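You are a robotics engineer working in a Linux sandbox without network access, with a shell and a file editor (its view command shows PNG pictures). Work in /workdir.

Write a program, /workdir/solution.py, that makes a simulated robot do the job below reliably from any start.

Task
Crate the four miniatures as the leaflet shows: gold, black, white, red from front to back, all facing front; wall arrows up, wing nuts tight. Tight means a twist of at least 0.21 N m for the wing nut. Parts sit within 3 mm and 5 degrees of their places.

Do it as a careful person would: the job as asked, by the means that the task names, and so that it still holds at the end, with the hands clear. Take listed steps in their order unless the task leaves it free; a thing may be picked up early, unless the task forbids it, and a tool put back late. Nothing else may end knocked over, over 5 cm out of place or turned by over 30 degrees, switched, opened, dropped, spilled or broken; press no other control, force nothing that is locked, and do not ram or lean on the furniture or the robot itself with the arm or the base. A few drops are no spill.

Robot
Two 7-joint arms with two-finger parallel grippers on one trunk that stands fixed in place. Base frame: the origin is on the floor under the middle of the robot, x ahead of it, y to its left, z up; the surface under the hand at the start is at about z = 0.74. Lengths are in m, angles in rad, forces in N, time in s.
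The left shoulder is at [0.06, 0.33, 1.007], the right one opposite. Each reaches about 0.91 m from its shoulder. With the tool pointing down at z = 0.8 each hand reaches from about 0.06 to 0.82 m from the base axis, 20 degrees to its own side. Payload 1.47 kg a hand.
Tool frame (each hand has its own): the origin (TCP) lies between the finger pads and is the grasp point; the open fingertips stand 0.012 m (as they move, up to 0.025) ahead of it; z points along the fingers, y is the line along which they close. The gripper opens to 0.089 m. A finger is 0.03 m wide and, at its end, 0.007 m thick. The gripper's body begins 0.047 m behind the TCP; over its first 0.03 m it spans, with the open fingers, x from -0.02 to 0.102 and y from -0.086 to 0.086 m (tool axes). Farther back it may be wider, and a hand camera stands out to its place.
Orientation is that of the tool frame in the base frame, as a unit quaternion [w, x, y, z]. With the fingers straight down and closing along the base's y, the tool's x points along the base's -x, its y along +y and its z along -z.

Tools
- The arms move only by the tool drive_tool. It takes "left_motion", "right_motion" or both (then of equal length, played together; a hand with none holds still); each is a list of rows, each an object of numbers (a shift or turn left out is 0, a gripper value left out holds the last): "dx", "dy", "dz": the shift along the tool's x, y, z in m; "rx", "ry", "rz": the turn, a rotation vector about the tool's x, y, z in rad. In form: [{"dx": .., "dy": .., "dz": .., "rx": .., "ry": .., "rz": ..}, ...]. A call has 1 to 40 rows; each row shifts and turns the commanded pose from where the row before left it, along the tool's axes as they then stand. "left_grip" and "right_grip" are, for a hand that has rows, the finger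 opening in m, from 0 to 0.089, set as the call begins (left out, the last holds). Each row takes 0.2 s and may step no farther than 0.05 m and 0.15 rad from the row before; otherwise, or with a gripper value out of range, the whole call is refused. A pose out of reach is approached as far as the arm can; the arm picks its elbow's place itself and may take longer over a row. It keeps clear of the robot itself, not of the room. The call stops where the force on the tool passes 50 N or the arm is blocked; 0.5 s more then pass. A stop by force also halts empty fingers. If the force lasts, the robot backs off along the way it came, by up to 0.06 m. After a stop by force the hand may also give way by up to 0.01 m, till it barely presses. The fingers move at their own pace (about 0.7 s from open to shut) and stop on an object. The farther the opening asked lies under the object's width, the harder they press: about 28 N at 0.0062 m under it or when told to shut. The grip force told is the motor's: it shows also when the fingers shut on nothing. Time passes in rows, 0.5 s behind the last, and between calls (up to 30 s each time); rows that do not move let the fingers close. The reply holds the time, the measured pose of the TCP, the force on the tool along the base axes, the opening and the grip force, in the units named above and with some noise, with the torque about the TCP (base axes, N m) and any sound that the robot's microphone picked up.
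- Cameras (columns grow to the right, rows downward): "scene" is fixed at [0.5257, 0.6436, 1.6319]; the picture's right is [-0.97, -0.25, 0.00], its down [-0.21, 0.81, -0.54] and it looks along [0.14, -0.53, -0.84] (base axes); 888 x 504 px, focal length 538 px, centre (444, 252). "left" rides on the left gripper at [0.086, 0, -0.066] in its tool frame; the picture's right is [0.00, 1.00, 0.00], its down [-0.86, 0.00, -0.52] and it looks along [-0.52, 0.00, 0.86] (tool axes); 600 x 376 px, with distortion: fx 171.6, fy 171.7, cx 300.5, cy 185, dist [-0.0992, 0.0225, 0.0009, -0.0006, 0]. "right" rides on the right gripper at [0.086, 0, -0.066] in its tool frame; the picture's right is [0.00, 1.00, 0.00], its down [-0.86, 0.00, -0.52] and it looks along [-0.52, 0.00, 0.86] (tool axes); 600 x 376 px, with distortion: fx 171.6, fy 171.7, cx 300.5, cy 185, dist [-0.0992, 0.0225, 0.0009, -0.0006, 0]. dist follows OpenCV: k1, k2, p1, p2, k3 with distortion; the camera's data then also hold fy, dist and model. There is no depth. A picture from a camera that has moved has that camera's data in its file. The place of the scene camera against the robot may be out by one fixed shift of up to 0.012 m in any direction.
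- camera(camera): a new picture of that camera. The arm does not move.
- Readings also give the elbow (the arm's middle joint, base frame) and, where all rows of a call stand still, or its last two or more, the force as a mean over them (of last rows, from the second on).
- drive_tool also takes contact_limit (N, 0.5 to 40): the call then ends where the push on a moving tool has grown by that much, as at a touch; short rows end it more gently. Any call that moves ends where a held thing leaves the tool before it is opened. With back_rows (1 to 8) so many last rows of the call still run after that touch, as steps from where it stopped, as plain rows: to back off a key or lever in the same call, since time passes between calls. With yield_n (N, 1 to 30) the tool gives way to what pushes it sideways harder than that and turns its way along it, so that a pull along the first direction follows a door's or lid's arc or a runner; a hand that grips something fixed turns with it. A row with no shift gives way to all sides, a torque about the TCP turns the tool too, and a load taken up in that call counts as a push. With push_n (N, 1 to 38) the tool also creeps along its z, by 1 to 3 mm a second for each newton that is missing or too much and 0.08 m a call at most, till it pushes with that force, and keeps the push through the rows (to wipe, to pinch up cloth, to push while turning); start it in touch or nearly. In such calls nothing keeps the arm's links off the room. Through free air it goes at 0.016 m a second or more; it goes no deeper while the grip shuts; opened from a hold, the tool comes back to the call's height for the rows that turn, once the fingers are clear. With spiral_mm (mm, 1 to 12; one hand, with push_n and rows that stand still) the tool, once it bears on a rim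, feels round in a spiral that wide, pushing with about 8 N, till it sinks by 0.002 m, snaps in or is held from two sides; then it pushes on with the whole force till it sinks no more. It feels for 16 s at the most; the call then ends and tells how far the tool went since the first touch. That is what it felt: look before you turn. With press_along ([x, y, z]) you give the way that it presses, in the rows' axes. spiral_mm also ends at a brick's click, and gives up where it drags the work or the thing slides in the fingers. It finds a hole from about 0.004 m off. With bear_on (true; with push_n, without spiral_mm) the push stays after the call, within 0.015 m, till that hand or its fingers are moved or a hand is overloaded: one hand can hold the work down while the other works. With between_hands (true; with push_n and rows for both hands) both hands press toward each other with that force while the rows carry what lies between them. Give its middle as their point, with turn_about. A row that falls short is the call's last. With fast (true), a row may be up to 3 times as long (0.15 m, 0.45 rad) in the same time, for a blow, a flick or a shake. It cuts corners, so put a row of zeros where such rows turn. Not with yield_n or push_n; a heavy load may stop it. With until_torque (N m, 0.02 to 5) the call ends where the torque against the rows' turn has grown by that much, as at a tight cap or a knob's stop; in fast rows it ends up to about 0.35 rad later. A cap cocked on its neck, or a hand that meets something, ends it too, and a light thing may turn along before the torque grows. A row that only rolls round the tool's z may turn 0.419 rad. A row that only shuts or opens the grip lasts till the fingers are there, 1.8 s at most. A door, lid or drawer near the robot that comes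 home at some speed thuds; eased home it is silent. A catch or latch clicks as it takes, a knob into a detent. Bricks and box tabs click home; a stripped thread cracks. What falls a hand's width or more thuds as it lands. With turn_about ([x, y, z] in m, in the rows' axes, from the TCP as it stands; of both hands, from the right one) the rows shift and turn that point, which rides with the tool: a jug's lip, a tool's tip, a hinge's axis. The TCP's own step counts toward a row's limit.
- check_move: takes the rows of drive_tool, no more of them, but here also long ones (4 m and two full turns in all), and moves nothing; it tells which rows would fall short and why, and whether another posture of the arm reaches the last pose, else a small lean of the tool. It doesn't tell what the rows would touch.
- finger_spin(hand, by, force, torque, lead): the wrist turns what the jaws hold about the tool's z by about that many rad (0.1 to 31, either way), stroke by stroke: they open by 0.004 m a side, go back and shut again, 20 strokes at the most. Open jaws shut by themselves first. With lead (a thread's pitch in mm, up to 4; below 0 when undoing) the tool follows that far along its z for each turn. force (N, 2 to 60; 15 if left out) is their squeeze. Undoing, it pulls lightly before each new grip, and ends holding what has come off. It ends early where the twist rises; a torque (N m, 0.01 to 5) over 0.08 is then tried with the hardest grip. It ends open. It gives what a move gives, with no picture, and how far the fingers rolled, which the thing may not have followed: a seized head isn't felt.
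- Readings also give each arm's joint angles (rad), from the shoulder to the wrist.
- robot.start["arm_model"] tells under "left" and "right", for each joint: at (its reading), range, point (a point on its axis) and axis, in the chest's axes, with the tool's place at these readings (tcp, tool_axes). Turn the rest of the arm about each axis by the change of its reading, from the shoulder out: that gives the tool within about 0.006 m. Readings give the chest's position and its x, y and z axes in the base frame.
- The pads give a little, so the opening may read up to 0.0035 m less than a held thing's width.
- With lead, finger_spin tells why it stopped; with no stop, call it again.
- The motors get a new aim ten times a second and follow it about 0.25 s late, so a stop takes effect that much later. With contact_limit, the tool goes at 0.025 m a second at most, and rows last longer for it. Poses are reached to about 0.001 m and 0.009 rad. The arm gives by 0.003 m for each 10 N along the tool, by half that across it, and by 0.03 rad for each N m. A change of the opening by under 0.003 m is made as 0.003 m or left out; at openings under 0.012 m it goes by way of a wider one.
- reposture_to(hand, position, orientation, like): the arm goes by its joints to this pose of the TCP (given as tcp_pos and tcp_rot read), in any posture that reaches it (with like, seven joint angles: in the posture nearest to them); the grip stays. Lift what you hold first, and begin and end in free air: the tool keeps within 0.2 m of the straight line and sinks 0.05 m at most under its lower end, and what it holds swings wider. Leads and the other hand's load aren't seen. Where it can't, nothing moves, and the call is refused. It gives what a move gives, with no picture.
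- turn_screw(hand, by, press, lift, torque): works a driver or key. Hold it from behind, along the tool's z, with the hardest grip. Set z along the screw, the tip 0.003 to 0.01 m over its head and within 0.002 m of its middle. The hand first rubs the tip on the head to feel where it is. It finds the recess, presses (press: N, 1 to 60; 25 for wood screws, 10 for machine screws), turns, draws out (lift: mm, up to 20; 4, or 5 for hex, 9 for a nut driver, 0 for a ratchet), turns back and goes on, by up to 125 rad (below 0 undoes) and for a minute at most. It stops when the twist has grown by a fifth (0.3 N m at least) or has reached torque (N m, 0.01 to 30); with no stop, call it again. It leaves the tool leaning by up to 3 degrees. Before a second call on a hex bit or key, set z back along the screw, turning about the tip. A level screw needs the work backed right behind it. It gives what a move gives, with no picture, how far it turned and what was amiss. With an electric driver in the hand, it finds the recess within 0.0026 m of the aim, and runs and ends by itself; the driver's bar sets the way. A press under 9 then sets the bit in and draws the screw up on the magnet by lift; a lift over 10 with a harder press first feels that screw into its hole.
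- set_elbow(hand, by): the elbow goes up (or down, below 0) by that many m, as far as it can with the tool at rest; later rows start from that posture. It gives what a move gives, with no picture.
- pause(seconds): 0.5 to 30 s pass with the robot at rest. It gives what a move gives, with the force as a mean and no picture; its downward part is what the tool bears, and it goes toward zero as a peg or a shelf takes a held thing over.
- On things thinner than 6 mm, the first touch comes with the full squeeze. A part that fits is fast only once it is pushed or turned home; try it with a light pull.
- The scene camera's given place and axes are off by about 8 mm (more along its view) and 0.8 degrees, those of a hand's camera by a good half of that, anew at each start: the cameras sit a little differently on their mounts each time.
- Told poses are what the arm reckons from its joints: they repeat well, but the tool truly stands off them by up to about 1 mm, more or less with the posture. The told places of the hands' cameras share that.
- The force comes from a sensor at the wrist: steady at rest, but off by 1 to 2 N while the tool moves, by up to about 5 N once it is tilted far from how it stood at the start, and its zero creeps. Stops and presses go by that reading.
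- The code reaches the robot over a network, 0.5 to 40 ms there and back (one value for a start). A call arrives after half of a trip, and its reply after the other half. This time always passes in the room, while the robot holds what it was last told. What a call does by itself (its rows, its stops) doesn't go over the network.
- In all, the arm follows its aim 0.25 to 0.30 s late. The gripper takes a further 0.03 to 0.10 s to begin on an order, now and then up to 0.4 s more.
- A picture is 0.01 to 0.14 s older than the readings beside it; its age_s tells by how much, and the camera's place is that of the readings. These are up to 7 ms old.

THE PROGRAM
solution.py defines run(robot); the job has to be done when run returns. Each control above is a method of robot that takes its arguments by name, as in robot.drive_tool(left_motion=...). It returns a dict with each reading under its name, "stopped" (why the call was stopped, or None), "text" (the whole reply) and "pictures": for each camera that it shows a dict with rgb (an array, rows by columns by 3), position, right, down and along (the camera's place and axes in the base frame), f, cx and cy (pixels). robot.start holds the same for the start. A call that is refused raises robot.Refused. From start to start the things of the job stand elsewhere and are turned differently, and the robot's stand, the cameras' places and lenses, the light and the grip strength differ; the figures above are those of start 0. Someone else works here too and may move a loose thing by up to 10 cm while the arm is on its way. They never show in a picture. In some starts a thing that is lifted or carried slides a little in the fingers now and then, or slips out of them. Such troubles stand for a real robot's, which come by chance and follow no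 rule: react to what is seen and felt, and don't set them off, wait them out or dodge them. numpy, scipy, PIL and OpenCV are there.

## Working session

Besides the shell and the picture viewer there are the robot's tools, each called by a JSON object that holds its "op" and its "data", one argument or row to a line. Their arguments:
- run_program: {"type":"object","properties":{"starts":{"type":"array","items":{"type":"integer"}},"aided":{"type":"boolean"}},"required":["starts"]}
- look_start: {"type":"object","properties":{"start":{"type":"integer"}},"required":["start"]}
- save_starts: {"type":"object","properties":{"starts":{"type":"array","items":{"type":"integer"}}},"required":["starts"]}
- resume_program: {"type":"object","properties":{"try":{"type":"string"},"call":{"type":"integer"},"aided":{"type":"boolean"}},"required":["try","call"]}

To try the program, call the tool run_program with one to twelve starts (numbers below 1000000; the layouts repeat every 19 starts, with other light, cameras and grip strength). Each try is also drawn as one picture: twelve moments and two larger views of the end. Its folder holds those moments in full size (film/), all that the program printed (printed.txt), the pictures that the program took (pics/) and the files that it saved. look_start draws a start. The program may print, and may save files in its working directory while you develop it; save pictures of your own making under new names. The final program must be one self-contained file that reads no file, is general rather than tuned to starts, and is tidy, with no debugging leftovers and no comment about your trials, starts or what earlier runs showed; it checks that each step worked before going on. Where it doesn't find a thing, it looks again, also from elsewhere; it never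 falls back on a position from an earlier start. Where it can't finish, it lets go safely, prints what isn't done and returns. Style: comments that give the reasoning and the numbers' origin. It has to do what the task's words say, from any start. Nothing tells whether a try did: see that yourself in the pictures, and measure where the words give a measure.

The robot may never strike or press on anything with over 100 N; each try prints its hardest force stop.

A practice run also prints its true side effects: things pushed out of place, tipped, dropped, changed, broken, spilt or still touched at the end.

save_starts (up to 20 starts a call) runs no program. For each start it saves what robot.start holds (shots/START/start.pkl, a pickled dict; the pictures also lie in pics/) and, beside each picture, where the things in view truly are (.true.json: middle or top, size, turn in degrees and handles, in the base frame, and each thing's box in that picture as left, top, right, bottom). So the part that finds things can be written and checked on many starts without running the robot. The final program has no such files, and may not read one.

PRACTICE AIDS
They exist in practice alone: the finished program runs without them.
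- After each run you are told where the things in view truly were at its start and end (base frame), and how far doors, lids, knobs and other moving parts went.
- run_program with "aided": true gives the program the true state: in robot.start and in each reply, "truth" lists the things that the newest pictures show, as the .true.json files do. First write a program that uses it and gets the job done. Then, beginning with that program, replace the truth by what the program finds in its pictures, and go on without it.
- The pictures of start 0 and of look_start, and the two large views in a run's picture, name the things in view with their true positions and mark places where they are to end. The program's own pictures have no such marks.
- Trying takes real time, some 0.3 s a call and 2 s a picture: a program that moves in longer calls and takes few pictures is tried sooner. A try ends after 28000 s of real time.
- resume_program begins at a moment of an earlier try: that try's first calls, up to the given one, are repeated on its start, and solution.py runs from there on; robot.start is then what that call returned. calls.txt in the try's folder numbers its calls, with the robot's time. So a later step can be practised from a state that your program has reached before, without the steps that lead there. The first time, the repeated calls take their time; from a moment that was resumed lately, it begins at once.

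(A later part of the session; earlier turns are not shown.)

```bash
cd /workdir; cat src/10_geometry.py src/20_shapes.py
```

```text
"""Crates four framed miniatures as the leaflet shows.

Leaflet order: black combs, miniatures, blue combs, walls, lid, battens, wing nuts.

Every part has a small solid model.  The hand cameras are calibrated against the
crate and their own fingers, and a part's pose comes from fitting its model's edges
to the pictures: where it lies, how it sits in the fingers, and where it ended up.
The crate stands loose and slides under about 2 N, so it is measured anew before
each placement and parts are lowered by feel.

Lengths are in m; sizes of parts are written in mm and were measured from rectified
close-ups.  A pose is a 4x4 matrix.
"""
import collections
import copy
import functools
import itertools

import cv2
import numpy as np
from scipy.spatial import ConvexHull
from scipy.spatial.transform import Rotation

MM = 0.001
DEG = np.pi / 180


# ------------------------------------------------------------------ poses

def shift(x=0.0, y=0.0, z=0.0):
    pose = np.eye(4)
    pose[:3, 3] = x, y, z
    return pose


def turn(x=0.0, y=0.0, z=0.0):
    """The pose that turns by this rotation vector."""
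    pose = np.eye(4)
    pose[:3, :3] = cv2.Rodrigues(np.array([x, y, z], float))[0]
    return pose


def nudge(six):
    """Three shifts and a rotation vector as a pose."""
    return shift(*six[:3]) @ turn(*six[3:])


def as_six(pose):
    return np.r_[pose[:3, 3], Rotation.from_matrix(pose[:3, :3]).as_rotvec()]


def inverse(pose):
    back = np.eye(4)
    back[:3, :3] = pose[:3, :3].T
    back[:3, 3] = -pose[:3, 3] @ pose[:3, :3]
    return back


def apply(pose, points):
    return np.asarray(points, float) @ pose[:3, :3].T + pose[:3, 3]


def flat(x, y, z, yaw):
    return shift(x, y, z) @ turn(z=yaw)


def yaw_of(pose):
    return np.arctan2(pose[1, 0], pose[0, 0])


def wrap(angle):
    return (angle + np.pi) % (2 * np.pi) - np.pi


def gap(a, b):
    """Distance and angle between two poses."""
    six = as_six(inverse(a) @ b)
    return np.linalg.norm(six[:3]), np.linalg.norm(six[3:])


def unit(vectors):
    return vectors / np.maximum(np.linalg.norm(vectors, axis=-1, keepdims=True), 1e-12)


# ------------------------------------------------------------------ solid models

class Solid:
    """A convex body: its face planes and its edges with the two faces that meet there."""

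    def __init__(self, corners_mm, smooth=False, drawn=True):
        self.corners = np.array(corners_mm, float) * MM
        hull = ConvexHull(self.corners)
        self.planes = np.unique(hull.equations.round(7), axis=0)
        self.edges, self.drawn = [], drawn
        for face, others in enumerate(hull.neighbors):
            for k, other in enumerate(others):
                n1, n2 = hull.equations[face, :3], hull.equations[other, :3]
                if other > face and n1 @ n2 < 0.999:
                    a, b = self.corners[np.delete(hull.simplices[face], k)]
                    # A facet's edge on a round surface shows only as its outline.
                    self.edges.append((a, b, n1, n2, smooth and n1 @ n2 > 0.8))
        # Points along all edges, for finding collisions.
        self.skin = np.vstack([np.linspace(a, b, 2 + int(min(np.linalg.norm(b - a) / (5 * MM), 60)))
                               for a, b, *_ in self.edges[::3 if smooth else 1]])


def box(xs, ys, zs, **options):
    return Solid(list(itertools.product(xs, ys, zs)), **options)


def slab(outline_xz, ys, **options):
    return Solid([(x, y, z) for x, z in outline_xz for y in ys], **options)


def rod(x, y, radius, zs):
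    angles = np.arange(20) * np.pi / 10
    return Solid([(x + radius * np.cos(a), y + radius * np.sin(a), z) for a in angles for z in zs],
                 smooth=True)


def ring(x, y, z, radius, up=1):
    """The rim of a hole in a level face, as edges."""
    rim = [np.array([x + radius * np.cos(a), y + radius * np.sin(a), z]) * MM
           for a in np.arange(13) * np.pi / 6]
    normal = np.array([0.0, 0.0, up])
    return [(a, b, normal, normal, False) for a, b in zip(rim, rim[1:])]


def line(a, b, normal):
    """A border between two colours on a flat face, as an edge."""
    normal = np.array(normal, float)
    return [(np.array(a) * MM, np.array(b) * MM, normal, normal, False)]


class Shape:
    """Solids and marks, with points sampled along all edges that can show."""

    def __init__(self, solids, marks=(), spacing=3.0):
        self.solids = solids
        most = max(len(s.planes) for s in solids)
        self.planes = np.array([np.pad(s.planes, ((0, most - len(s.planes)), (0, 0)), "edge")
                                for s in solids])
        self.low = np.array([s.corners.min(0) for s in solids])
        self.high = np.array([s.corners.max(0) for s in solids])
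        self.corners = np.vstack([s.corners for s in solids])
        self.skin = np.vstack([s.skin for s in solids])
        self.bounds = np.array([self.low.min(0), self.high.max(0)])
        edges, rows = [e for s in solids if s.drawn for e in s.edges] + list(marks), []
        for number, (a, b, n1, n2, outline) in enumerate(edges):
            count = int(np.ceil(np.linalg.norm(b - a) / (spacing * MM)))
            rows += [np.r_[a + (b - a) * (i + 0.5) / count, unit(b - a), n1, n2, outline, number]
                     for i in range(count)]
        rows = np.array(rows).reshape(-1, 14)
        # Where solids join, an edge is left only if they don't continue each other's faces:
        # of the three free quadrants round it, none or two are filled.
        points, n1, n2 = rows[:, :3], rows[:, 6:9], rows[:, 9:12]
        out, side = unit(n1 + n2) * 0.2 * MM, unit(n1 - n2) * 0.2 * MM
        filled = [self.clearance(points + d, MM) < 0 for d in (side - 0.3 * out, -side - 0.3 * out, out)]
        rows = rows[(np.sum(filled, axis=0) % 2 == 0) | (np.abs(n1 - n2).sum(1) == 0)]
        self.points, self.along, self.n1, self.n2 = (rows[:, k:k + 3] for k in (0, 3, 6, 9))
        self.outline_only, self.edge = rows[:, 12] > 0, rows[:, 13].astype(int)

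    def clearance(self, points, far=0.1):
        """At least how far each point lies outside (below 0: inside), up to far."""
        found = np.full(len(points), far)
        near = np.nonzero(np.maximum(self.bounds[0] - points, points - self.bounds[1]).max(1) < far)[0]
        apart = np.maximum(self.low - points[near, None], points[near, None] - self.high)
        point, solid = np.nonzero(apart.max(2) < far)
        planes = self.planes[solid]
        over = (np.einsum("npk,nk->np", planes[..., :3], points[near[point]]) + planes[..., 3]).max(1, initial=-1)
        boxed = np.linalg.norm(apart[point, solid].clip(0), axis=1)
        np.minimum.at(found, near[point], np.where(boxed > 0, np.maximum(over, boxed), over))
        return found

    def hides(self, eye, points, margin=-0.1 * MM):
        """Which of the points are hidden from the eye (both in the shape's own frame)."""
        rays = points - eye
        rays[np.abs(rays) < 1e-9] = 1e-9
        near = (self.low - abs(margin) - eye)[None] / rays[:, None]
        far = (self.high + abs(margin) - eye)[None] / rays[:, None]
        point, solid = np.nonzero(np.minimum(near, far).max(2).clip(0) < np.maximum(near, far).min(2).clip(None, 1))
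        planes = self.planes[solid]
        start = planes[..., :3] @ eye + planes[..., 3] - margin
        slope = np.einsum("npk,nk->np", planes[..., :3], rays[point])
        cross = -start / np.where(np.abs(slope) < 1e-12, 1e-12, slope)
        enter = np.where(slope <= -1e-12, cross, 0).max(1, initial=0)
        leave = np.where(slope > -1e-12, cross, 1).min(1, initial=1)
        hidden = np.zeros(len(points), bool)
        hidden[point[enter < leave]] = True
        return hidden


SIDES = (-1, 1)
CORNERS = list(itertools.product(SIDES, SIDES))

# Heights over the crate's feet, and places from its middle (mm); x runs front to back.
FLOOR, POST_TOP, STUD_TOP = 22.0, 134.0, 163.5
CHANNEL, GROOVE, STUD = 40.0, 76.5, 80.5
SLOTS = (-48.0, -16.0, 16.0, 48.0)
COMB_BACK, FRAME_HEIGHT, LID_THICK, BATTEN_THICK = 10.0, 90.0, 5.0, 12.0
NUT_BODY = 8.0


def crate_shape():
    solids = [box((-88, 88), (-88, 88), (12, FLOOR))]
    posts = (FLOOR, POST_TOP)
    for sx, sy in CORNERS:
        solids += [box((58 * sx, 88 * sx), (58 * sy, 88 * sy), (0, 12)),
                   box((73.6 * sx, 88 * sx), (73.6 * sy, 88 * sy), posts),
                   box((68 * sx, 73.6 * sx), (79.6 * sy, 88 * sy), posts),
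                   box((79.6 * sx, 88 * sx), (68 * sy, 73.6 * sy), posts),
                   box((68 * sx, 73.4 * sx), (68 * sy, 73.4 * sy), posts),
                   rod(STUD * sx, STUD * sy, 3, (POST_TOP, STUD_TOP - 0.5)),
                   box((-60, 60), (CHANNEL * sy + 14.4 * sx, CHANNEL * sy + 19.4 * sx), (FLOOR, FLOOR + 5)),
                   box((67.5 * sx, 72.5 * sx), (CHANNEL * sy - 13, CHANNEL * sy + 13), (FLOOR, FLOOR + 5))]
    return Shape(solids)


@functools.lru_cache(maxsize=None)
def comb_shape(kind, width=26):
    """A back with five teeth whose tips are chamfered by 2 mm toward the slots.
    It is of foam, and in a grip it narrows to the jaws' opening over its whole length."""
    def level(z):
        return z if kind == "black comb" else height - z

    height, ys = (26 if kind == "black comb" else 24), (-width / 2, width / 2)
    solids = [box((-66, 66), ys, (level(0), level(COMB_BACK)))]
    for middle in (-64, -32, 0, 32, 64):
        outline = [(np.clip(middle + side * half, -66, 66), level(z)) for side in SIDES
                   for half, z in ((9, COMB_BACK), (9, height - 3), (7, height))]
        solids.append(slab(outline, ys))
    return Shape(solids)


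def frame_shape():
    """The picture faces -y.  On that side the moulding is rounded off; the back has a brown panel."""
    panel = [(-53, 6.6, 14), (53, 6.6, 14), (53, 6.6, 76), (-53, 6.6, 76)]
    return Shape([box((-66, 66), (-5.6, 6.6), (0, FRAME_HEIGHT)), box((-62, 62), (-6.5, -5.6), (4, 86), drawn=False)],
                 [e for k in range(4) for e in line(panel[k - 1], panel[k], (0, 1, 0))])


def lid_shape():
    holes = [e for sx, sy in CORNERS for e in ring(STUD * sx, STUD * sy, LID_THICK, 4)]
    return Shape([box((-89, 89), (-89, 89), (0, LID_THICK)), box((-44, 44), (-10, 10), (LID_THICK, 28))], holes)


def batten_shape():
    holes = [e for side in SIDES for e in ring(STUD * side, 0, BATTEN_THICK, 3.8)]
    return Shape([box((-90, 90), (-9, 9), (0, BATTEN_THICK))], holes)


def nut_shape():
    wing = [(5.5, 1), (14.5, 7), (16, 16), (14.5, 18), (10, 18), (5, 8)]
    wings = [slab([(x * side, z) for x, z in wing], (-1.25, 1.25)) for side in SIDES]
    return Shape([rod(0, 0, 6.8, (0, NUT_BODY))] + wings, ring(0, 0, NUT_BODY, 3.2) + ring(0, 0, 0, 3.2, -1),
                 spacing=1.5)


# The board's frame lies in the middle of its green mat; the racks are pairs of cleats on it.
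MAT, BOARD_RIM, BOARD_THICK = (156.7, 422.0), 8.0, 9.0
RACK_X, FRAME_RACK_Y, WALL_RACK_Y = (-120.0, -40.0, 40.0, 120.0), 185.0, 350.0


def board_shape():
    x1, y1 = np.add(MAT, BOARD_RIM)
    solids = [box((-x1, x1), (-y1, y1), (-BOARD_THICK, 0), drawn=False)]
    for x, side in itertools.product(RACK_X, SIDES):
        solids += [box((x + 7 * side, x + 15 * side), (FRAME_RACK_Y - 40, FRAME_RACK_Y + 40), (0, 13)),
                   box((x + 3 * side, x + 11 * side), (WALL_RACK_Y - 45, WALL_RACK_Y + 45), (0, 19))]
    mat = [(MAT[0] * sx, MAT[1] * sy, 0) for sx, sy in ((-1, -1), (1, -1), (1, 1), (-1, 1))]
    return Shape(solids, [e for k in range(4) for e in line(mat[k - 1], mat[k], (0, 0, 1))], spacing=5.0)


# Each part's frame: origin under its middle, x along its length, y across the grip, z up.
SHAPES = {
    "board": board_shape(),
    "crate": crate_shape(),
    "black comb": comb_shape("black comb"),
    "blue comb": comb_shape("blue comb"),
    "miniature": frame_shape(),
    "wall": Shape([box((-73, 73), (-2.5, 2.5), (0, 112))]),
    "lid": lid_shape(),
    "batten": batten_shape(),
    "nut": nut_shape(),
}


def tip_reach(opening):
    """How far the fingertips stand ahead of the TCP: they swing on 55 mm links,
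    which gives the stated 12 mm when open and 25 mm when nearly shut."""
    return np.sqrt(0.055 ** 2 - (opening / 2 - 0.009) ** 2) - 0.030


@functools.lru_cache(maxsize=None)
def gripper_at(half, tip, camera):
    solids = [Solid([(x * sx, y * sy, z) for sx, sy in CORNERS
                     for x, y, z in ((24, 52, -45), (40, 52, -160))], drawn=False)]
    if camera:      # with its stalk, and the block on the other side
        solids += [slab(((75, -72), (96, -60), (108, -81), (87, -94)), (-13, 13), drawn=False),
                   slab(((30, -125), (30, -108), (75, -76), (80, -88)), (-5, 5), drawn=False),
                   box((-56, -25), (-22, 22), (-120, -78), drawn=False)]
    for side in SIDES:
        def out(*ys):
            return [side * (half + y) for y in ys]

        knuckle = (list(itertools.product((-16, 16), out(1, 16), (tip - 38, tip - 58)))
                   + list(itertools.product((-9, 9), out(max(42, 54 - half)), (tip - 64, tip - 84)))
                   + list(itertools.product((-16, 16), (side * 15, side * 35), (-50,))))
        solids += [box((-15, 15), out(0, 7), (tip - 38, tip)),
                   box((-12, 12), out(7, 13), (tip - 38, tip - 12), drawn=False),
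                   Solid(knuckle, drawn=False)]
    return Shape(solids, spacing=2.0)


def gripper_shape(opening, camera=True):
    """The gripper in the tool's frame; only the pads' edges are sharp enough to fit."""
    opening = round(max(opening, 0.0) * 4000) / 4000
    return gripper_at(opening / 2 / MM, tip_reach(opening) / MM, camera)
```

```bash
cd /workdir; cat src/30_fit.py src/40_arm.py
```

```text
# ------------------------------------------------------------------ fitting models to pictures

class Thing:
    """Something with a pose: a part in the base frame, or fixed to the tool of the hand
    that holds it.  A camera's mount is a thing without a shape."""

    def __init__(self, kind, pose, shape=None):
        self.kind, self.pose, self.hand = kind, pose, None
        self.shape = shape or SHAPES.get(kind)
        self.colour = self.boxed = self.box = None
        self.move = None        # the last move that was begun with it
        self.origin = None      # where it was last picked up
        self.seat = None        # once it is packed, its pose in the crate's frame
        self.vague = kind == "nut"      # it needs a closer look before it is grasped
        self.turns = 0.0        # how far a nut has been screwed on

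    @property
    def middle(self):
        return apply(self.pose, self.shape.bounds.mean(0))

    @property
    def extent(self):
        """The lowest and highest corner of an upright box round it."""
        if self.boxed is not self.pose:
            corners = apply(self.pose, self.shape.corners)
            self.boxed, self.box = self.pose, (corners.min(0), corners.max(0))
        return self.box

    def distance(self, points):
        """At least how far the nearest of the points lies outside it, up to 0.05 m."""
        return self.shape.clearance(apply(inverse(self.pose), points), 0.05).min()


def about_middle(thing, turned):
    """A turn about a thing's middle, in its own frame."""
    middle = shift(*thing.shape.bounds.mean(0))
    return middle @ turned @ inverse(middle)


class View:
    """A hand camera's picture, with the tool's pose and the gripper as it then stood."""

    def __init__(self, picture, hand, mount, tool, opening):
        self.rgb = picture["rgb"].astype(np.float32)
        self.hand, self.mount, self.tool = hand, mount, tool
        self.likely = self.own = None
        self.watched = None     # the other hand's view of the same moment, if this one looks at its work
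        self.focal = np.array([picture["f"], picture.get("fy", picture["f"])])
        # The told centre counts from the picture's corner, array indices from a pixel's middle.
        self.centre = np.array([picture["cx"], picture["cy"]]) - 0.5
        self.lens = np.array(picture.get("dist", np.zeros(5)), float)
        # Without the camera's own housing, which would hide everything.
        self.gripper = Thing("gripper", np.eye(4), gripper_shape(opening, camera=False))
        self.gripper.hand = hand

    @property
    def camera(self):
        return self.tool @ self.mount.pose

    def to_camera(self, thing, pose=None):
        pose = thing.pose if pose is None else pose
        if thing.hand == self.hand:
            return inverse(self.mount.pose) @ pose
        return inverse(self.camera) @ (self.watched.tool @ pose if thing.hand else pose)

    def project(self, points):
        """Pixels of points in the camera's frame; those beside or behind it fall far outside."""
        depth = np.maximum(points[..., 2], 1e-4)
        x, y = (np.clip(points[..., k] / depth, -5, 5) for k in (0, 1))
        k1, k2, p1, p2, k3 = self.lens
        r2 = x * x + y * y
        radial = 1 + r2 * (k1 + r2 * (k2 + r2 * k3))
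        bent = np.stack([x * radial + 2 * p1 * x * y + p2 * (r2 + 2 * x * x),
                         y * radial + p1 * (r2 + 2 * y * y) + 2 * p2 * x * y], -1)
        return bent * self.focal + self.centre

    def pixels(self, points):
        """Pixels of points in the base frame."""
        return self.project(apply(inverse(self.camera), points))

    def inside(self, pixels, border=4):
        return ((pixels >= border) & (pixels < np.array(self.rgb.shape[1::-1]) - border)).all(-1)

    def colours(self, pixels, image=None):
        image = self.rgb if image is None else image
        grid = pixels.astype(np.float32).reshape(len(pixels), -1, 2)
        found = cv2.remap(image, grid, None, cv2.INTER_LINEAR, borderMode=cv2.BORDER_REPLICATE)
        return found.reshape(pixels.shape[:-1] + image.shape[2:])

    def hidden(self, points, things, but=None):
        """Which points (camera frame) lie behind a gripper or one of the things."""
        hidden = np.zeros(len(points), bool)
        for thing in [view.gripper for view in (self, self.watched) if view] + list(things):
            if thing.hand not in (None, self.hand) and not self.watched:
                continue
            back = inverse(self.to_camera(thing))
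            # The gripper's model is rough, so it hides a little more than its size.
            margin = 1.5 * MM if thing.kind == "gripper" and thing is not but else -0.1 * MM
            hidden |= thing.shape.hides(back[:3, 3], apply(back, points), margin)
        return hidden

    def outline(self, thing, pose=None, grow=0):
        """A mask of the pixels that a thing covers."""
        mask, seen = np.zeros(self.rgb.shape[:2], np.uint8), self.to_camera(thing, pose)
        for solid in thing.shape.solids:
            points = apply(seen, solid.skin)
            points = points[np.hypot(points[:, 0], points[:, 1]) < 3 * points[:, 2]]
            if len(points) > 2:
                hull = cv2.convexHull(np.int32(self.project(points) * 16))
                cv2.fillConvexPoly(mask, hull, 1, shift=4)
        return cv2.dilate(mask, np.ones((2 * grow + 1,) * 2, np.uint8)) > 0

    def covered(self, things):
        """A mask of the pixels that the gripper or one of the things covers."""
        if self.own is None:
            self.own = self.outline(self.gripper, grow=5)
        return np.any([self.own] + [self.outline(t, grow=1) for t in things], axis=0)

    def edge_points(self, thing, things):
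        """The numbers of the thing's edge points that this picture shows."""
        shape, seen = thing.shape, self.to_camera(thing)
        sight = unit(inverse(seen)[:3, 3] - shape.points)
        f1, f2 = (sight * shape.n1).sum(1), (sight * shape.n2).sum(1)
        points = apply(seen, shape.points)
        shown = np.where(shape.outline_only, f1 * f2 < 0, np.maximum(f1, f2) > 0.05)
        shown &= self.inside(self.project(points)) & (np.abs((sight * shape.along).sum(1)) < 0.995)
        chosen = np.nonzero(shown)[0]
        others = [t for t in things if t is not thing] + [thing] * (thing is not self.gripper)
        return chosen[~self.hidden(points[chosen], others, but=thing)]


class Edges:
    """One thing's edge points in one picture, each with the colour steps found across it."""

    STEP = 0.5      # px between the samples of a profile
    CHOICES = 4     # steps kept for each point

    def __init__(self, view, thing, things, reach):
        self.view, self.thing = view, thing
        shape, seen = thing.shape, view.to_camera(thing)
        chosen = view.edge_points(thing, things)
        here = view.project(apply(seen, shape.points[chosen]))
        ahead = view.project(apply(seen, shape.points[chosen] + 0.1 * MM * shape.along[chosen]))
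        self.chosen, self.points, self.start = chosen, shape.points[chosen], here
        tangent = unit(ahead - here)
        self.normal = tangent[:, ::-1] * (1, -1)
        self.offsets = self.strength = np.zeros((0, self.CHOICES))
        if len(chosen):
            self.search(tangent, reach)

    def search(self, tangent, reach):
        across = np.arange(-reach - 1.5, reach + 1.6, self.STEP)
        grid = (self.start[:, None, None] + across[None, :, None, None] * self.normal[:, None, None]
                + np.array([-1.2, 0, 1.2])[None, None, :, None] * tangent[:, None, None])
        profile = self.view.colours(grid).mean(2)
        # The step over 2 px, as a share of the brightness there: shade then counts like light.
        rise = np.linalg.norm(profile[:, 4:] - profile[:, :-4], axis=2)
        rise += np.linalg.norm(profile[:, 3:-1] - profile[:, 1:-3], axis=2)
        left, mid, right = rise[:, :-2], rise[:, 1:-1], rise[:, 2:]
        share = np.where((mid > left) & (mid >= right), mid, 0) / (profile[:, 3:-3].sum(2) + 90)
        best = np.argsort(-share, axis=1)[:, :self.CHOICES]
        left, mid, right, share = (np.take_along_axis(a, best, 1) for a in (left, mid, right, share))
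        peak = 0.5 * (left - right) / np.minimum(left - 2 * mid + right, -1e-6)
        self.offsets = across[3:-3][best] + self.STEP * peak.clip(-0.5, 0.5)
        # Grain and wood figure give shares of about 0.02, true edges 0.05 to 0.5.
        self.strength = share ** 2 / (share ** 2 + 0.05 ** 2)

    def misfit(self, width):
        """Each point's distance (px) from its likeliest step, that step's weight, and
        how the distance changes as the point moves in the camera's frame."""
        points = apply(self.view.to_camera(self.thing), self.points)
        moved = self.view.project(points[:, None] + np.r_[np.zeros((1, 3)), 1e-5 * np.eye(3)])
        across = ((moved - self.start[:, None]) * self.normal[:, None]).sum(2)
        errors = across[:, :1] - self.offsets
        weights = self.strength / (1 + (errors / width) ** 2) ** 2
        best = weights.argmax(1)[:, None]
        return (np.take_along_axis(errors, best, 1)[:, 0], np.take_along_axis(weights, best, 1)[:, 0],
                (across[:, 1:] - across[:, :1]) / 1e-5, points)


def fit(views, targets, free, things, reaches=(6, 3, 2)):
    """Moves the free things until the targets' edges lie on the pictures' colour steps.

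    free maps each thing that may move to how far it is expected to (three shifts and three
    turns in its own frame; 0 holds one still).  A packed target that isn't free rides on the
    crate.  things may hide edges.  reaches are the search widths (px) of the rounds.  Returns
    for each target the share of its shown edge points that found a step, and their number."""
    riders = [t for t in targets if t.seat is not None and t not in free]
    order = list(free)
    slack = np.concatenate([np.array(free[t], float) for t in order]) if order else np.zeros(0)
    loose = slack > 0
    first = [t.pose for t in order]
    for reach in reaches:
        groups = [Edges(view, target, things, reach) for view in views for target in targets
                  if target.kind != "gripper" or target is view.gripper]
        groups = [g for g in groups if len(g.points)]
        for width in np.geomspace(reach, max(reach / 3, 0.8), 5 if order else 0):
            normal = np.diag(1 / slack[loose] ** 2)
            drift = np.concatenate([as_six(inverse(a) @ t.pose) for a, t in zip(first, order)])
            pull = drift[loose] / slack[loose] ** 2
            for group in groups:
                errors, weights, slope, points = group.misfit(width)
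                rates = np.zeros((len(errors), len(slack)))
                for k, thing in enumerate(order):
                    if thing is group.thing or thing.kind == "crate" and group.thing in riders:
                        seen = group.view.to_camera(thing)
                        own = slope @ seen[:3, :3]
                        rates[:, 6 * k:6 * k + 6] = np.c_[own, np.cross(apply(inverse(seen), points), own)]
                    elif thing is group.view.mount:
                        rates[:, 6 * k:6 * k + 6] = -np.c_[slope, np.cross(points, slope)]
                rates = rates[:, loose]
                normal += rates.T @ (rates * weights[:, None]) / width ** 2
                pull += rates.T @ (errors * weights) / width ** 2
            step = np.zeros(len(slack))
            step[loose] = -np.linalg.solve(normal, pull)
            for k, thing in enumerate(order):
                thing.pose = thing.pose @ nudge(step[6 * k:6 * k + 6])
                for rider in riders if thing.kind == "crate" else ():
                    rider.pose = thing.pose @ rider.seat
    support = []
    for target in targets:
        weights = np.concatenate([g.misfit(1.5)[1] for g in groups if g.thing is target] + [[]])
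        support.append((weights.sum() / max(len(weights), 1), len(weights)))
    return support


# ------------------------------------------------------------------ the arms

# The hand camera's place on the tool as the robot tells it; calibration corrects it.
TOLD_MOUNT = shift(0.0864, 0, -0.066) @ turn(-0.426, -0.4256, 1.528)
OPEN = 0.089
ROW_KEYS = ("dx", "dy", "dz", "rx", "ry", "rz")


def pointing_down(point, yaw, lean=0.0):
    """A tool pose with the camera on the side that yaw names; lean lifts that side."""
    return flat(*point, yaw) @ turn(x=np.pi) @ turn(y=lean)


def between(a, b, share):
    """The pose that far along the straight way from a to b."""
    pose = a @ turn(*share * as_six(inverse(a) @ b)[3:])
    pose[:3, 3] = a[:3, 3] + share * (b[:3, 3] - a[:3, 3])
    return pose


class Linkage:
    """An arm's joints, from the robot's own arm model."""

    MOVING = [0, 1, 3, 4, 5, 6]     # the third joint stays at 0, which keeps the elbow upright
    STRAIGHTEST = 0.65              # the elbow is straight at 0.4 rad, and stiff to steer near it

    def __init__(self, start, hand):
        model, chest = start["arm_model"][hand], np.array(start["chest axes"]).T
        self.at, self.range = np.array(model["at"]), np.array(model["range"])
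        self.points = np.array(model["point"]) @ chest.T + start["chest position"]
        self.axes = unit(np.array(model["axis"]) @ chest.T)
        self.tool = np.eye(4)
        self.tool[:3, :3] = Rotation.from_matrix(chest @ np.array(model["tool_axes"]).T).as_matrix()
        self.tool[:3, 3] = chest @ model["tcp"] + start["chest position"]
        self.shoulder = self.points[1]
        # The wrist lies behind the TCP and beside the tool's axis, at most a stretched arm from the shoulder.
        wrist = apply(inverse(self.tool), self.points[5])
        self.behind, self.beside = wrist[2], np.hypot(*wrist[:2])
        self.stretch = np.linalg.norm(self.forward(self.STRAIGHTEST * np.eye(7)[3])[1][5] - self.shoulder)
        self.wrist_up = -np.sign(self.axes[6] @ self.tool[:3, 2])

    def forward(self, angles):
        """The tool's pose, and each joint's place and axis."""
        turned, moved = np.eye(3), np.zeros(3)
        points, axes = np.empty((7, 3)), np.empty((7, 3))
        for k, change in enumerate(angles - self.at):
            points[k], axes[k] = turned @ self.points[k] + moved, turned @ self.axes[k]
            turned = turned @ cv2.Rodrigues(self.axes[k] * change)[0]
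            moved = points[k] - turned @ self.points[k]
        pose = np.eye(4)
        pose[:3, :3], pose[:3, 3] = turned @ self.tool[:3, :3], turned @ self.tool[:3, 3] + moved
        return pose, points, axes

    def bulges(self, angles):
        """Balls (middle, radius) that cover the links; the elbow's motor stands out by 0.125 m."""
        _, points, axes = self.forward(angles)
        balls = [np.r_[points[joint] + share * (points[joint + 1] - points[joint]) + side * aside * axes[axis], radius]
                 for joint, share, axis, aside, radius in ((1, 0.0, 1, 0.03, 0.07), (1, 0.6, 1, 0.02, 0.06),
                                                           (3, 0.0, 3, 0.065, 0.06), (3, 0.35, 3, 0.05, 0.05),
                                                           (3, 0.7, 3, 0.01, 0.05), (5, 0.0, 5, 0.03, 0.052),
                                                           (5, 1.0, 5, 0.0, 0.045))
                 for side in SIDES]
        return np.array(balls + [np.r_[points[6] + up * axes[6] * self.wrist_up, 0.048] for up in (0.05, 0.1)])

    def may_reach(self, pose):
        """A quick test: the tool doesn't point upward, and the wrist is within the stretched arm's length."""
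        x, y, z = apply(inverse(pose), self.shoulder)
        return pose[2, 2] < -0.3 and np.hypot(np.hypot(x, y) - self.beside, z - self.behind) < self.stretch

    def solve(self, pose, near=None):
        """The elbow-up joint angles for a pose, or None where it lies beyond safe reach."""
        if not self.may_reach(pose):
            return None
        if near is None:
            x, y, _ = pose[:3, 3] - 0.2 * pose[:3, 2] - self.shoulder
            bearing, sense = np.arctan2(y, x), np.sign(self.axes[0, 2])
            roll = wrap(bearing - np.arctan2(pose[0, 1], -pose[1, 1]))
            angles = np.array([sense * bearing, 0.2, 0, 1.7, 0, 1.2, sense * roll])
        else:
            angles = near * [1, 1, 0, 1, 1, 1, 1]
        for _ in range(25):
            tool, points, axes = self.forward(angles)
            error = np.r_[pose[:3, 3] - tool[:3, 3], cv2.Rodrigues(pose[:3, :3] @ tool[:3, :3].T)[0].ravel()]
            if np.abs(error).max() < 2e-4:
                angles[6] = wrap(angles[6]) if near is None else angles[6]
                inside = (angles > self.range[:, 0] + 0.08) & (angles < self.range[:, 1] - 0.08)
                # A straight wrist (0 rad) would make its neighbours spin.
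                return angles if inside.all() and angles[3] > self.STRAIGHTEST and angles[5] > 0.15 else None
            rates = np.c_[np.cross(axes, tool[:3, 3] - points), axes][self.MOVING].T
            step = rates.T @ np.linalg.solve(rates @ rates.T + 1e-5 * np.eye(6), error)
            angles[self.MOVING] += step * min(1, 0.4 / np.abs(step).max())
        return None


class Arm:
    """One arm with its gripper and camera."""

    def __init__(self, robot, hand):
        self.robot, self.hand, self.reply = robot, hand, robot.start
        self.linkage = Linkage(robot.start, hand)
        self.mount = Thing("mount", TOLD_MOUNT)
        # The place told with a picture is the finer one; the plain readings lie up to 1 mm off it.
        self.offset = np.zeros(3)
        self.aim = self.pose
        self.held = self.other = None
        self.exit = []      # while the hand is down among the parts, the poses that lead back up
        # Parked, the hand stands high on its own side, out of the other's way.
        self.side = np.sign(self.linkage.shoulder[1])
        self.park = self.linkage.solve(pointing_down((0.38, 0.36 * self.side, 1.07), max(self.side, 0) * 40 * DEG))
        self.parked, self.parked_hull = False, self.hull(self.park)

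    def hull(self, angles):
        """Balls (middle, radius) round the links, the gripper and what it holds."""
        hand = np.array([(0, 0, -0.03, 0.07), (0, 0, -0.11, 0.07), (0.08, 0, -0.08, 0.04)])
        if self.held:
            hand = np.vstack([hand, np.r_[self.held.middle, np.linalg.norm(np.diff(self.held.shape.bounds, axis=0)) / 2]])
        hand[:, :3] = apply(self.linkage.forward(angles)[0], hand[:, :3])
        return np.vstack([self.linkage.bulges(angles), hand])

    def read(self, name):
        return np.array(self.reply[f"{self.hand}_{name}"], float)

    @property
    def pose(self):
        pose = shift(*self.read("tcp_pos") + self.offset)
        pose[:3, :3] = Rotation.from_quat(np.roll(self.read("tcp_rot"), -1)).as_matrix()
        return pose

    @property
    def angles(self):
        return self.read("joint angles")

    @property
    def opening(self):
        return float(self.read("grip_width"))

    def drive(self, poses, opening=None, **options):
        """Leads the tool through the poses, one a row.  True if nothing stopped it."""
        for first in range(0, len(poses), 40):
            piece = poses[first:first + 40]
            rows = [dict(zip(ROW_KEYS, as_six(inverse(a) @ b).tolist()))
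                    for a, b in zip([self.aim] + piece, piece)]
            if opening is not None:
                options[f"{self.hand}_grip"] = float(np.clip(opening, 0, OPEN))
            self.reply = self.robot.drive_tool(**{f"{self.hand}_motion": rows}, **options)
            # Rows count from the last commanded pose, but after a stop from where the tool is.
            distance, angle = gap(piece[-1], self.pose)
            astray = self.reply["stopped"] or distance > 6 * MM or angle > 3 * DEG
            self.aim = self.pose if astray else piece[-1]
            if astray:
                return False
        return True

    def move(self, *goals, step=0.025, **options):
        """Straight moves, ending with two still rows, which give a steady force reading."""
        poses = [self.aim]
        for goal in goals:
            start = poses[-1]
            distance, angle = gap(start, goal)
            count = int(max(distance / step, angle / 0.1)) + 1
            poses += [between(start, goal, (k + 1) / count) for k in range(count)]
        return self.drive(poses[1:] + [poses[-1]] * 2, **options)

    def retreat(self):
        """Rises into free air alongside the way by which the hand came down."""
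        passed = [pose for pose in self.exit if pose[2, 3] < self.aim[2, 3] + 5 * MM] or self.exit[:1]
        goals = [shift(*pose[:2, 3] - passed[-1][:2, 3], pose[2, 3] - self.aim[2, 3]) @ self.aim
                 for pose in self.exit[len(passed):]]
        self.exit = []
        if goals:
            self.move(*goals, step=0.015)

    def roll(self, angle, step=0.4, **options):
        """Turns the tool about its own z, clockwise as seen from the wrist."""
        count = int(abs(angle) / step) + 1
        poses = [self.aim @ turn(z=angle * (k + 1) / count) for k in range(count)]
        return self.drive(poses + [poses[-1]] * 2, **options)

    def centre(self, goal):
        """Brings the tool to a pose as exactly as it goes: the joints settle in steps of about 1 mm,
        but are read finely.  Returns the shift of the aim that this took."""
        extra = np.zeros(3)
        for _ in range(5):
            if not self.move(shift(*extra) @ goal):
                break
            off = goal[:3, 3] - self.pose[:3, 3]
            if np.linalg.norm(off[:2]) < 0.3 * MM:
                break
            extra = (extra + 0.7 * off).clip(-1.5 * MM, 1.5 * MM)
        return shift(*extra)

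    def swing(self, angles):
        """Goes to a posture by its joints.  Rows would let the elbow wander toward the room's wall."""
        goal = self.linkage.forward(angles)[0]
        quaternion = np.roll(Rotation.from_matrix(goal[:3, :3]).as_quat(), 1)
        try:
            self.reply = self.robot.reposture_to(hand=self.hand, position=(goal[:3, 3] - self.offset).tolist(),
                                                 orientation=quaternion.tolist(), like=angles.tolist())
        except self.robot.Refused:
            return False
        arrived = not self.reply["stopped"] and gap(goal, self.pose)[0] < 6 * MM
        self.aim = goal if arrived else self.pose
        return arrived

    def grip(self, opening):
        self.drive([self.aim], opening)

    def look(self):
        return self.view(self.robot.camera(camera=self.hand)["pictures"][self.hand])

    def view(self, picture):
        camera = shift(*picture["position"])
        axes = np.array([picture[k] for k in ("right", "down", "along")]).T
        camera[:3, :3] = Rotation.from_matrix(axes).as_matrix()
        tool = camera @ inverse(TOLD_MOUNT)
        change = tool[:3, 3] - self.pose[:3, 3]
        self.offset, self.aim = self.offset + change, shift(*change) @ self.aim
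        return View(picture, self.hand, self.mount, tool, self.opening)
```

```bash
cd /workdir; cat src/50_find.py
```

```text
# ------------------------------------------------------------------ finding things

# A colour is told by three logarithms against the mat's colour in the same camera, which takes
# out light and colour cast: green, red over green, blue over green.  Middle and spread of each:
COLOURS = {
    "mat": ((-0.05, 0.0, 0.0), (0.35, 0.05, 0.05)),
    "bench": ((-0.05, 0.43, -0.24), (0.25, 0.06, 0.06)),
    "wood": ((0.38, 0.34, -0.17), (0.22, 0.06, 0.06)),
    "black comb": ((-0.6, 0.21, 0.18), (0.3, 0.06, 0.06)),
    "blue comb": ((0.15, -0.19, 0.42), (0.45, 0.08, 0.09)),
    "batten": ((-0.4, 0.46, -0.03), (0.3, 0.08, 0.08)),
    "paper": ((0.7, 0.22, 0.08), (0.25, 0.06, 0.08)),
    "gold": ((0.2, 0.45, -0.8), (0.5, 0.12, 0.25)),
    "red": ((-0.4, 1.0, 0.09), (0.5, 0.3, 0.1)),
}


def features(view):
    red, green, blue = np.log((cv2.GaussianBlur(view.rgb, (0, 0), 0.7) + 3) / np.float32(view.mount.colour + 3)).transpose(2, 0, 1)
    return np.array([green, red - green, blue - green])


def likeness(view, *names):
    """For each pixel, how likely it has one of these colours rather than another."""
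    if view.likely is None:
        seen = features(view).transpose(1, 2, 0)
        scores = {name: np.exp(-0.5 * (((seen - np.float32(middle)) / np.float32(spread)) ** 2).sum(-1))
                  for name, (middle, spread) in COLOURS.items()}
        total = sum(scores.values()) + 0.003        # the rest is "none of them"
        view.likely = {name: score / total for name, score in scores.items()}
    return sum(view.likely[name] for name in names)


class Chart:
    """A level grid, in which several pictures are laid over each other.
    What the known things or the fingers cover is left out."""

    def __init__(self, frame, xs, ys, cell, views, known=()):
        self.frame, self.cell, self.views = frame, cell, views
        self.xs, self.ys = np.arange(*xs, cell), np.arange(*ys, cell)
        self.grid = np.stack(np.meshgrid(self.xs, self.ys, [0.0], indexing="ij"), -1)[:, :, 0]
        self.bare = [np.float32(~view.covered(known)) for view in views]

    def draw(self, layers, height):
        """The mean of each view's layers at that height, near views counting most, and where any shows it."""
        total, weights = 0.0, 1e-9
        for view, bare in zip(self.views, self.bare):
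            points = apply(inverse(view.camera) @ self.frame @ shift(z=height), self.grid)
            pixels = view.project(points)
            weight = view.inside(pixels) * view.colours(pixels, bare) / np.linalg.norm(points, axis=-1) ** 3
            total = total + weight * np.array([view.colours(pixels, np.float32(a)) for a in layers(view)])
            weights = weights + weight
        return *np.float32(total / weights), np.float32(weights > 1)

    def oddness(self, height):
        """How far each cell's colour is from its surroundings (0 to 1), and where it is shown.
        The board's rim and the wood's grain run along the chart's axes, so a median along
        one of them keeps these and loses only small things.  Shade counts little."""
        *layers, shown = self.draw(features, height)
        layers, distances = np.array(layers), []
        for axis in (1, 2):
            index = np.arange(layers.shape[axis])
            copies = [layers.take(index + round(k * 0.009 / self.cell), axis, mode="clip") for k in range(-4, 5)]
            distances.append((((layers - np.median(copies, axis=0)).T / (0.4, 0.07, 0.07)).T ** 2).sum(0))
        distance = np.min(distances, axis=0)
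        return np.float32(distance / (distance + 1)), shown

    def mean(self, values, shown, kernel, doubt=0.15):
        """The values' mean under the kernel; it shrinks where little of the kernel is shown."""
        kernel = np.float32(kernel / kernel.sum())
        total, count = (cv2.filter2D(a, -1, kernel, borderType=cv2.BORDER_CONSTANT) for a in (values * shown, shown))
        return total / (count * (1 - doubt) + doubt)

    def rectangles(self, inner, outer, shown, size, yaws, allowed, count, border=8 * MM):
        """The best places, as (score, pose), for a rectangle that is inner within and outer round it."""
        half = int((np.hypot(*size) / 2 + 1.5 * border) / self.cell) + 2
        x, y = np.mgrid[-half:half + 1, -half:half + 1] * self.cell
        scores = []
        for yaw in yaws:
            outside = np.maximum(np.abs(x * np.cos(yaw) + y * np.sin(yaw)) - size[0] / 2,
                                 np.abs(y * np.cos(yaw) - x * np.sin(yaw)) - size[1] / 2)
            scores.append(self.mean(inner, shown, outside < 0)
                          * self.mean(outer, shown, (outside > self.cell) & (outside < self.cell + border)))
        best, yaws, found = np.max(scores, axis=0) * allowed, yaws[np.argmax(scores, axis=0)], []
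        for _ in range(count):
            row, column = np.unravel_index(best.argmax(), best.shape)
            place = flat(self.xs[row], self.ys[column], 0, yaws[row, column])
            found.append((best[row, column], self.frame @ place))
            best[(np.abs(apply(inverse(place), self.grid)[..., :2]) < 0.8 * np.array(size)).all(-1)] = 0
        return found


def find_board(views, height):
    """The green mat with wood round it, somewhere ahead where both arms can work.  Colour cast moves
    red over green by less than the 0.4 that lies between the two, so this needs no reference colour."""
    def layers(view):
        redness = np.log((view.rgb[..., 0] + 3) / (view.rgb[..., 1] + 3))
        return redness < 0.06, redness > 0.15

    chart = Chart(shift(z=height), (0.05, 1.0), (-0.8, 0.8), 5 * MM, views)
    (score, place), = chart.rectangles(*chart.draw(layers, 0), 2 * MM * np.array(MAT), np.arange(-20, 21, 2) * DEG,
                                       np.abs(chart.ys) < 0.25, 1, 20 * MM)
    # Parts cover about half of the mat, so the board scores 0.35 to 0.5.
    return place if score > 0.25 else None


def mat_colour(views, board):
    spots = apply(board.pose, [(x * MM, y * MM, 0) for x in range(-150, 150, 10) for y in range(-410, 410, 10)])
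    seen = np.vstack([v.colours(p)[v.inside(p)] for v in views for p in [v.pixels(spots)]])
    return np.median(seen[(seen[:, 1] > 0.96 * seen[:, 0]) & (seen[:, 1] > seen[:, 2]) & (seen[:, 1] > 30)], axis=0)


GROUND = ("mat", "bench", "wood")
PAINT = {"black comb": ("black comb",), "blue comb": ("blue comb",), "batten": ("batten",),
         "lid": ("wood",), "crate": ("wood",), "wall": ("wood",)}
# The rolls about its length in which each kind of part can come to rest, in degrees.
RESTS = {"black comb": (0, 90, -90, 180), "blue comb": (0, 90, -90, 180), "batten": (0, 90),
         "lid": (0,), "crate": (0,), "nut": (0, 90)}


def resting(kind, roll):
    """A part's pose over the middle of the spot on which it rests, and its size as it lies."""
    rolled = turn(x=roll * DEG)
    corners = apply(rolled, SHAPES[kind].corners)
    low, high = corners.min(0), corners.max(0)
    return shift(*-(low + high)[:2] / 2, -low[2]) @ rolled, high - low


def nearest_views(views, point, count=3):
    showing = [v for v in views if v.inside(v.pixels(point), 25) and not v.covered([])[tuple(np.int32(v.pixels(point))[::-1])]]
    return sorted(showing, key=lambda v: np.linalg.norm(v.camera[:3, 3] - point))[:count]


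def agreement(thing, views, things):
    """How much of a part's outline has its colour, less what has it just outside."""
    inside, outside = [], []
    for view in views:
        body, bare = view.outline(thing), ~view.covered([t for t in things if t is not thing and t.kind != "board"])
        like = 1 - likeness(view, *GROUND) if thing.kind == "nut" else likeness(view, *PAINT[thing.kind])
        inside.append(like[body & bare])
        outside.append(like[view.outline(thing, grow=4) & ~view.outline(thing, grow=1) & bare])
    inside, outside = np.concatenate(inside), np.concatenate(outside)
    return inside.sum() / (len(inside) + 20) - outside.sum() / (len(outside) + 20)


def overhangs(thing, board):
    corners = apply(inverse(board.pose) @ thing.pose, thing.shape.corners)
    return (np.abs(corners[:, :2]) / MM - MAT).max() > BOARD_RIM


def slack_at_rest(thing, askew=False):
    """How far a fit may move a part that lies about.  On the board it lies level;
    over the board's edge it may be askew: rolled, or lying lower."""
    if thing.kind not in RESTS:     # in a rack it is held across, leans a little, and can slide along
        return np.array((0.01, 0.001, 0.0007, 0.01, 0.003, 0.005))
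    sunk, rolled = (0.004, 0.1) if askew else (0.0007, 0.005)
    upright = np.abs(thing.pose[2, :3]) > 0.7
    return np.r_[np.where(upright, sunk, 0.004), np.where(upright, 0.05, [rolled, rolled / 3, rolled / 3])]


def bed(thing, board):
    """A fit leaves a part up to 1 mm in or over the board; this lays it level on it.
    A nut's body lies on the board or on the bench; if it has rolled onto a wing, level jaws still take it."""
    if thing.kind == "nut":
        pose = inverse(board.pose) @ thing.pose
        (x, y, _), body = apply(pose, [(0, 0, 9 * MM), (0, 0, NUT_BODY / 2 * MM)])
        ground = -BOARD_THICK * MM * ((np.abs(body[:2]) / MM - MAT).max() > BOARD_RIM)
        roll, yaw = (0, yaw_of(pose)) if pose[2, 2] > 0.7 else (90, np.arctan2(pose[0, 2], -pose[1, 2]))
        thing.pose = board.pose @ flat(x, y, ground, yaw) @ resting("nut", roll)[0]
    elif not overhangs(thing, board):
        up = thing.pose[:3, :3].T @ board.pose[:3, 2]
        pose = thing.pose @ about_middle(thing, turn(*np.cross(np.round(up), up)))
        thing.pose = shift(z=-apply(inverse(board.pose) @ pose, thing.shape.corners)[:, 2].min()) @ pose


def settle(kind, place, views, board, things):
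    """Tries each way in which a part may lie at this place.  Returns the best as (score, thing)."""
    tries, odds = [], []
    for roll, spin in itertools.product(RESTS[kind], (0, 90) if kind in ("lid", "crate") else (0,)):
        thing = Thing(kind, place @ turn(z=spin * DEG) @ resting(kind, roll)[0])
        tries.append(thing)
        if overhangs(thing, board) and kind not in ("lid", "crate"):
            # With one side on the bench, 9 mm lower, it is rolled by about 20 degrees.
            tries += [Thing(kind, place @ shift(z=-6 * MM) @ resting(kind, roll + 18 * side)[0]) for side in SIDES]
        odds += [0.85 if roll else 1.0] * (len(tries) - len(odds))      # in doubt, it is right side up
    scores = [fit(views, [t], {t: slack_at_rest(t, overhangs(t, board))}, things, (7, 4, 2))[0][0]
              * agreement(t, views, things) * odd for t, odd in zip(tries, odds)]
    return max(scores), tries[np.argmax(scores)]


def search(kind, chart, board, things, allowed, count):
    """The likeliest parts of a kind in a chart, best first.  The colour gives places;
    the model's edges then tell the exact pose, and which side is up."""
    height = {"lid": LID_THICK, "crate": FLOOR}.get(kind, SHAPES[kind].bounds[1, 2] / MM * 0.7) * MM
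    inner, shown = chart.draw(lambda view: [likeness(view, *PAINT[kind])], height)
    places = chart.rectangles(inner, 1 - inner, shown, resting(kind, 0)[1][:2], np.arange(0, 180, 5) * DEG,
                              allowed, count + 1)
    found = []
    for score, place in places:
        if score > 0.15 and len(found) < count:
            # True parts score 0.3 to 0.85, patches of like colour up to 0.2.
            score, thing = settle(kind, place, nearest_views(chart.views, place[:3, 3], 4), board, things)
            found += [thing] * int(score > 0.25)
    return found


def settle_nut(place, views, board, things):
    """The nut near a place, as (score, thing).  It is bright metal that mirrors the mat, so it is told
    by being unlike its surroundings: each way it may lie is drawn as each camera would see it on the
    ground, and the best matches are fitted by their edges."""
    x, y, _ = apply(inverse(board.pose), place[:3, 3])
    outside = max(abs(x) / MM - MAT[0], abs(y) / MM - MAT[1]) - BOARD_RIM
    ground = board.pose @ shift(x, y, -np.clip(outside / 2, 0, BOARD_THICK) * MM)
    maps = []
    for view in views:
        odd, shown = Chart(ground, (-0.05, 0.0505), (-0.05, 0.0505), MM, [view], things).oddness(0)
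        maps.append((odd - 0.45) * shown)

    def match(pose):
        """The score for each shift by up to 12 mm."""
        total = 0
        for view, odd in zip(views, maps):
            eye, mask = apply(inverse(ground), view.camera[:3, 3]), np.zeros((77, 77), np.uint8)
            for solid in SHAPES["nut"].solids:
                rays = apply(pose, solid.corners) - eye
                cells = (eye - rays * eye[2] / rays[:, 2:])[:, 1::-1] / MM + 38
                cv2.fillConvexPoly(mask, cv2.convexHull(np.int32(cells * 16)), 1, shift=4)
            total = total + cv2.matchTemplate(odd, np.float32(mask), cv2.TM_CCORR)
        return total / len(views)

    tries = []
    for roll, yaws in ((0, range(0, 180, 15)), (90, range(0, 360, 15))):
        rest, matches = resting("nut", roll)[0], []
        for yaw in yaws:
            scores = match(turn(z=yaw * DEG) @ rest)
            row, column = np.unravel_index(scores.argmax(), scores.shape)
            matches.append((scores.max(), flat((row - 12) * MM, (column - 12) * MM, 0, yaw * DEG) @ rest))
        for _, pose in sorted(matches, key=lambda m: -m[0])[:2]:
            nut = Thing("nut", ground @ pose)
            slack = slack_at_rest(nut, overhangs(nut, board)) * [0.5, 0.5, 0.5, 3, 3, 3]
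            slack[3:] = slack[3:].clip(0.1 if roll else 0, None)        # lying, it rocks on its round body
            (support, _), = fit(views, [nut], {nut: slack}, things, (3, 2, 2))
            cover = match(inverse(ground) @ nut.pose)[12, 12]
            tries.append((support ** 2 * max(cover, 0) ** 0.5 / 10, nut))
    return max(tries, key=lambda t: t[0])


def search_nuts(chart, board, things, allowed, count):
    odd, shown = chart.oddness(4 * MM)
    cells = apply(chart.frame @ shift(z=6 * MM), chart.grid).reshape(-1, 3)
    bare = np.all([t.shape.clearance(apply(inverse(t.pose), cells), 0.01) > 5 * MM for t in things], axis=0).reshape(odd.shape)
    found = []
    for score, place in chart.rectangles(odd, 1 - odd, shown * bare, (0.02, 0.02), np.zeros(1), allowed & bare, count + 5):
        if score > 0.25 and all(gap(place, nut.pose)[0] > 0.018 for _, nut in found):
            others = things + [nut for score, nut in found if score > 0.2]
            found.append(settle_nut(place, nearest_views(chart.views, place[:3, 3]), board, others))
    return sorted(found, key=lambda f: -f[0])


def bench_edges(views, board):
    """Where the bench ends in front of the board and on its right, there at the room's wall (board's frame)."""
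    chart = Chart(board.pose, (-0.4, 0.15), (-0.9, 0.4), 4 * MM, views)
    wood, shown = chart.draw(lambda view: [likeness(view, "bench", "wood")], -BOARD_THICK * MM)
    edges = []
    for axis, (places, across) in enumerate(((chart.xs, chart.ys), (chart.ys, chart.xs))):
        beside = np.abs(across) < MAT[1 - axis] * MM
        seen, wooden = (a.compress(beside, 1 - axis).sum(1 - axis) for a in (shown, wood * shown))
        ended = (wooden < 0.25 * seen) & (places < -(MAT[axis] + BOARD_RIM + 20) * MM)
        edges.append(places[ended].max(initial=places[0]))
    return edges


def face_colour(thing, views, things, xs, ys, zs, normal):
    """The median colour features of a patch (mm) on a part's face, or None if no picture shows it."""
    spots, seen = np.array(list(itertools.product(xs, ys, zs))) * MM, np.zeros((0, 3))
    for view in views:
        pose = view.to_camera(thing)
        points = apply(pose, spots)
        pixels = view.project(points)
        # At a glancing angle the patch would be only a few pixels deep.
        facing = -points @ pose[:3, :3] @ normal / (points ** 2).sum(1) > 1.2
        good = facing & view.inside(pixels) & ~view.hidden(points, [t for t in things if t is not thing])
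        if good.any():
            seen = np.vstack([seen, view.colours(pixels[good], features(view).transpose(1, 2, 0))])
    return np.median(seen, axis=0) if len(seen) >= len(spots) / 2 else None


def name_frames(frames, views, things):
    """Gives the miniatures their colours by rank, as the black one's sheen makes it look grey:
    gold has the least blue, red the most red, and black is the darker of the rest."""
    seen = {frame: face_colour(frame, nearest_views(views, frame.middle, 4), things,
                               range(-55, 56, 10), (-2, 0, 2), (FRAME_HEIGHT,), (0, 0, 1)) for frame in frames}
    if any(colour is None for colour in seen.values()):
        return False
    for name, feature, pick in (("gold", 2, min), ("red", 1, max), ("black", 0, min), ("white", 0, max)):
        frame = pick(seen, key=lambda frame: seen[frame][feature])
        frame.colour = name
        del seen[frame]
    return True


def faces_forward(frame, views, things):
    """Whether the picture is on the model's -y side, or None if neither side shows.
    Red over blue is about -0.25 in a picture's sky, and 0.75 on the brown back."""
    votes = []
    for side in SIDES:
        seen = face_colour(frame, views, things, range(-40, 41, 10), (5 * side,), (56, 62, 68), (0, side, 0))
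        if seen is not None:
            votes.append(side * (seen[1] - seen[2] - 0.42))
    note('  facing', frame.colour, np.array(votes))
    return sum(votes) > 0 if votes else None


def arrows_up(wall, views, things):
    """The arrows stand on a red bar 35 mm over the wall's lower edge; the same spot under the upper edge is bare.
    None if they don't show."""
    for side in SIDES:
        low, high = (face_colour(wall, views, things, (-4, 0, 4), (2.5 * side,), zs, (0, side, 0))
                     for zs in ((34, 35, 36), (76, 77, 78)))
        if low is not None and high is not None and abs(low[1] - high[1]) > 0.08:
            note('  arrows %.2f' % (low[1] - high[1]))
            return low[1] > high[1]
    return None


def rack_places(kind, board):
    y = FRAME_RACK_Y if kind == "miniature" else WALL_RACK_Y
    return [board.pose @ flat(x * MM, y * MM, 0, -np.pi / 2) for x in RACK_X]
```

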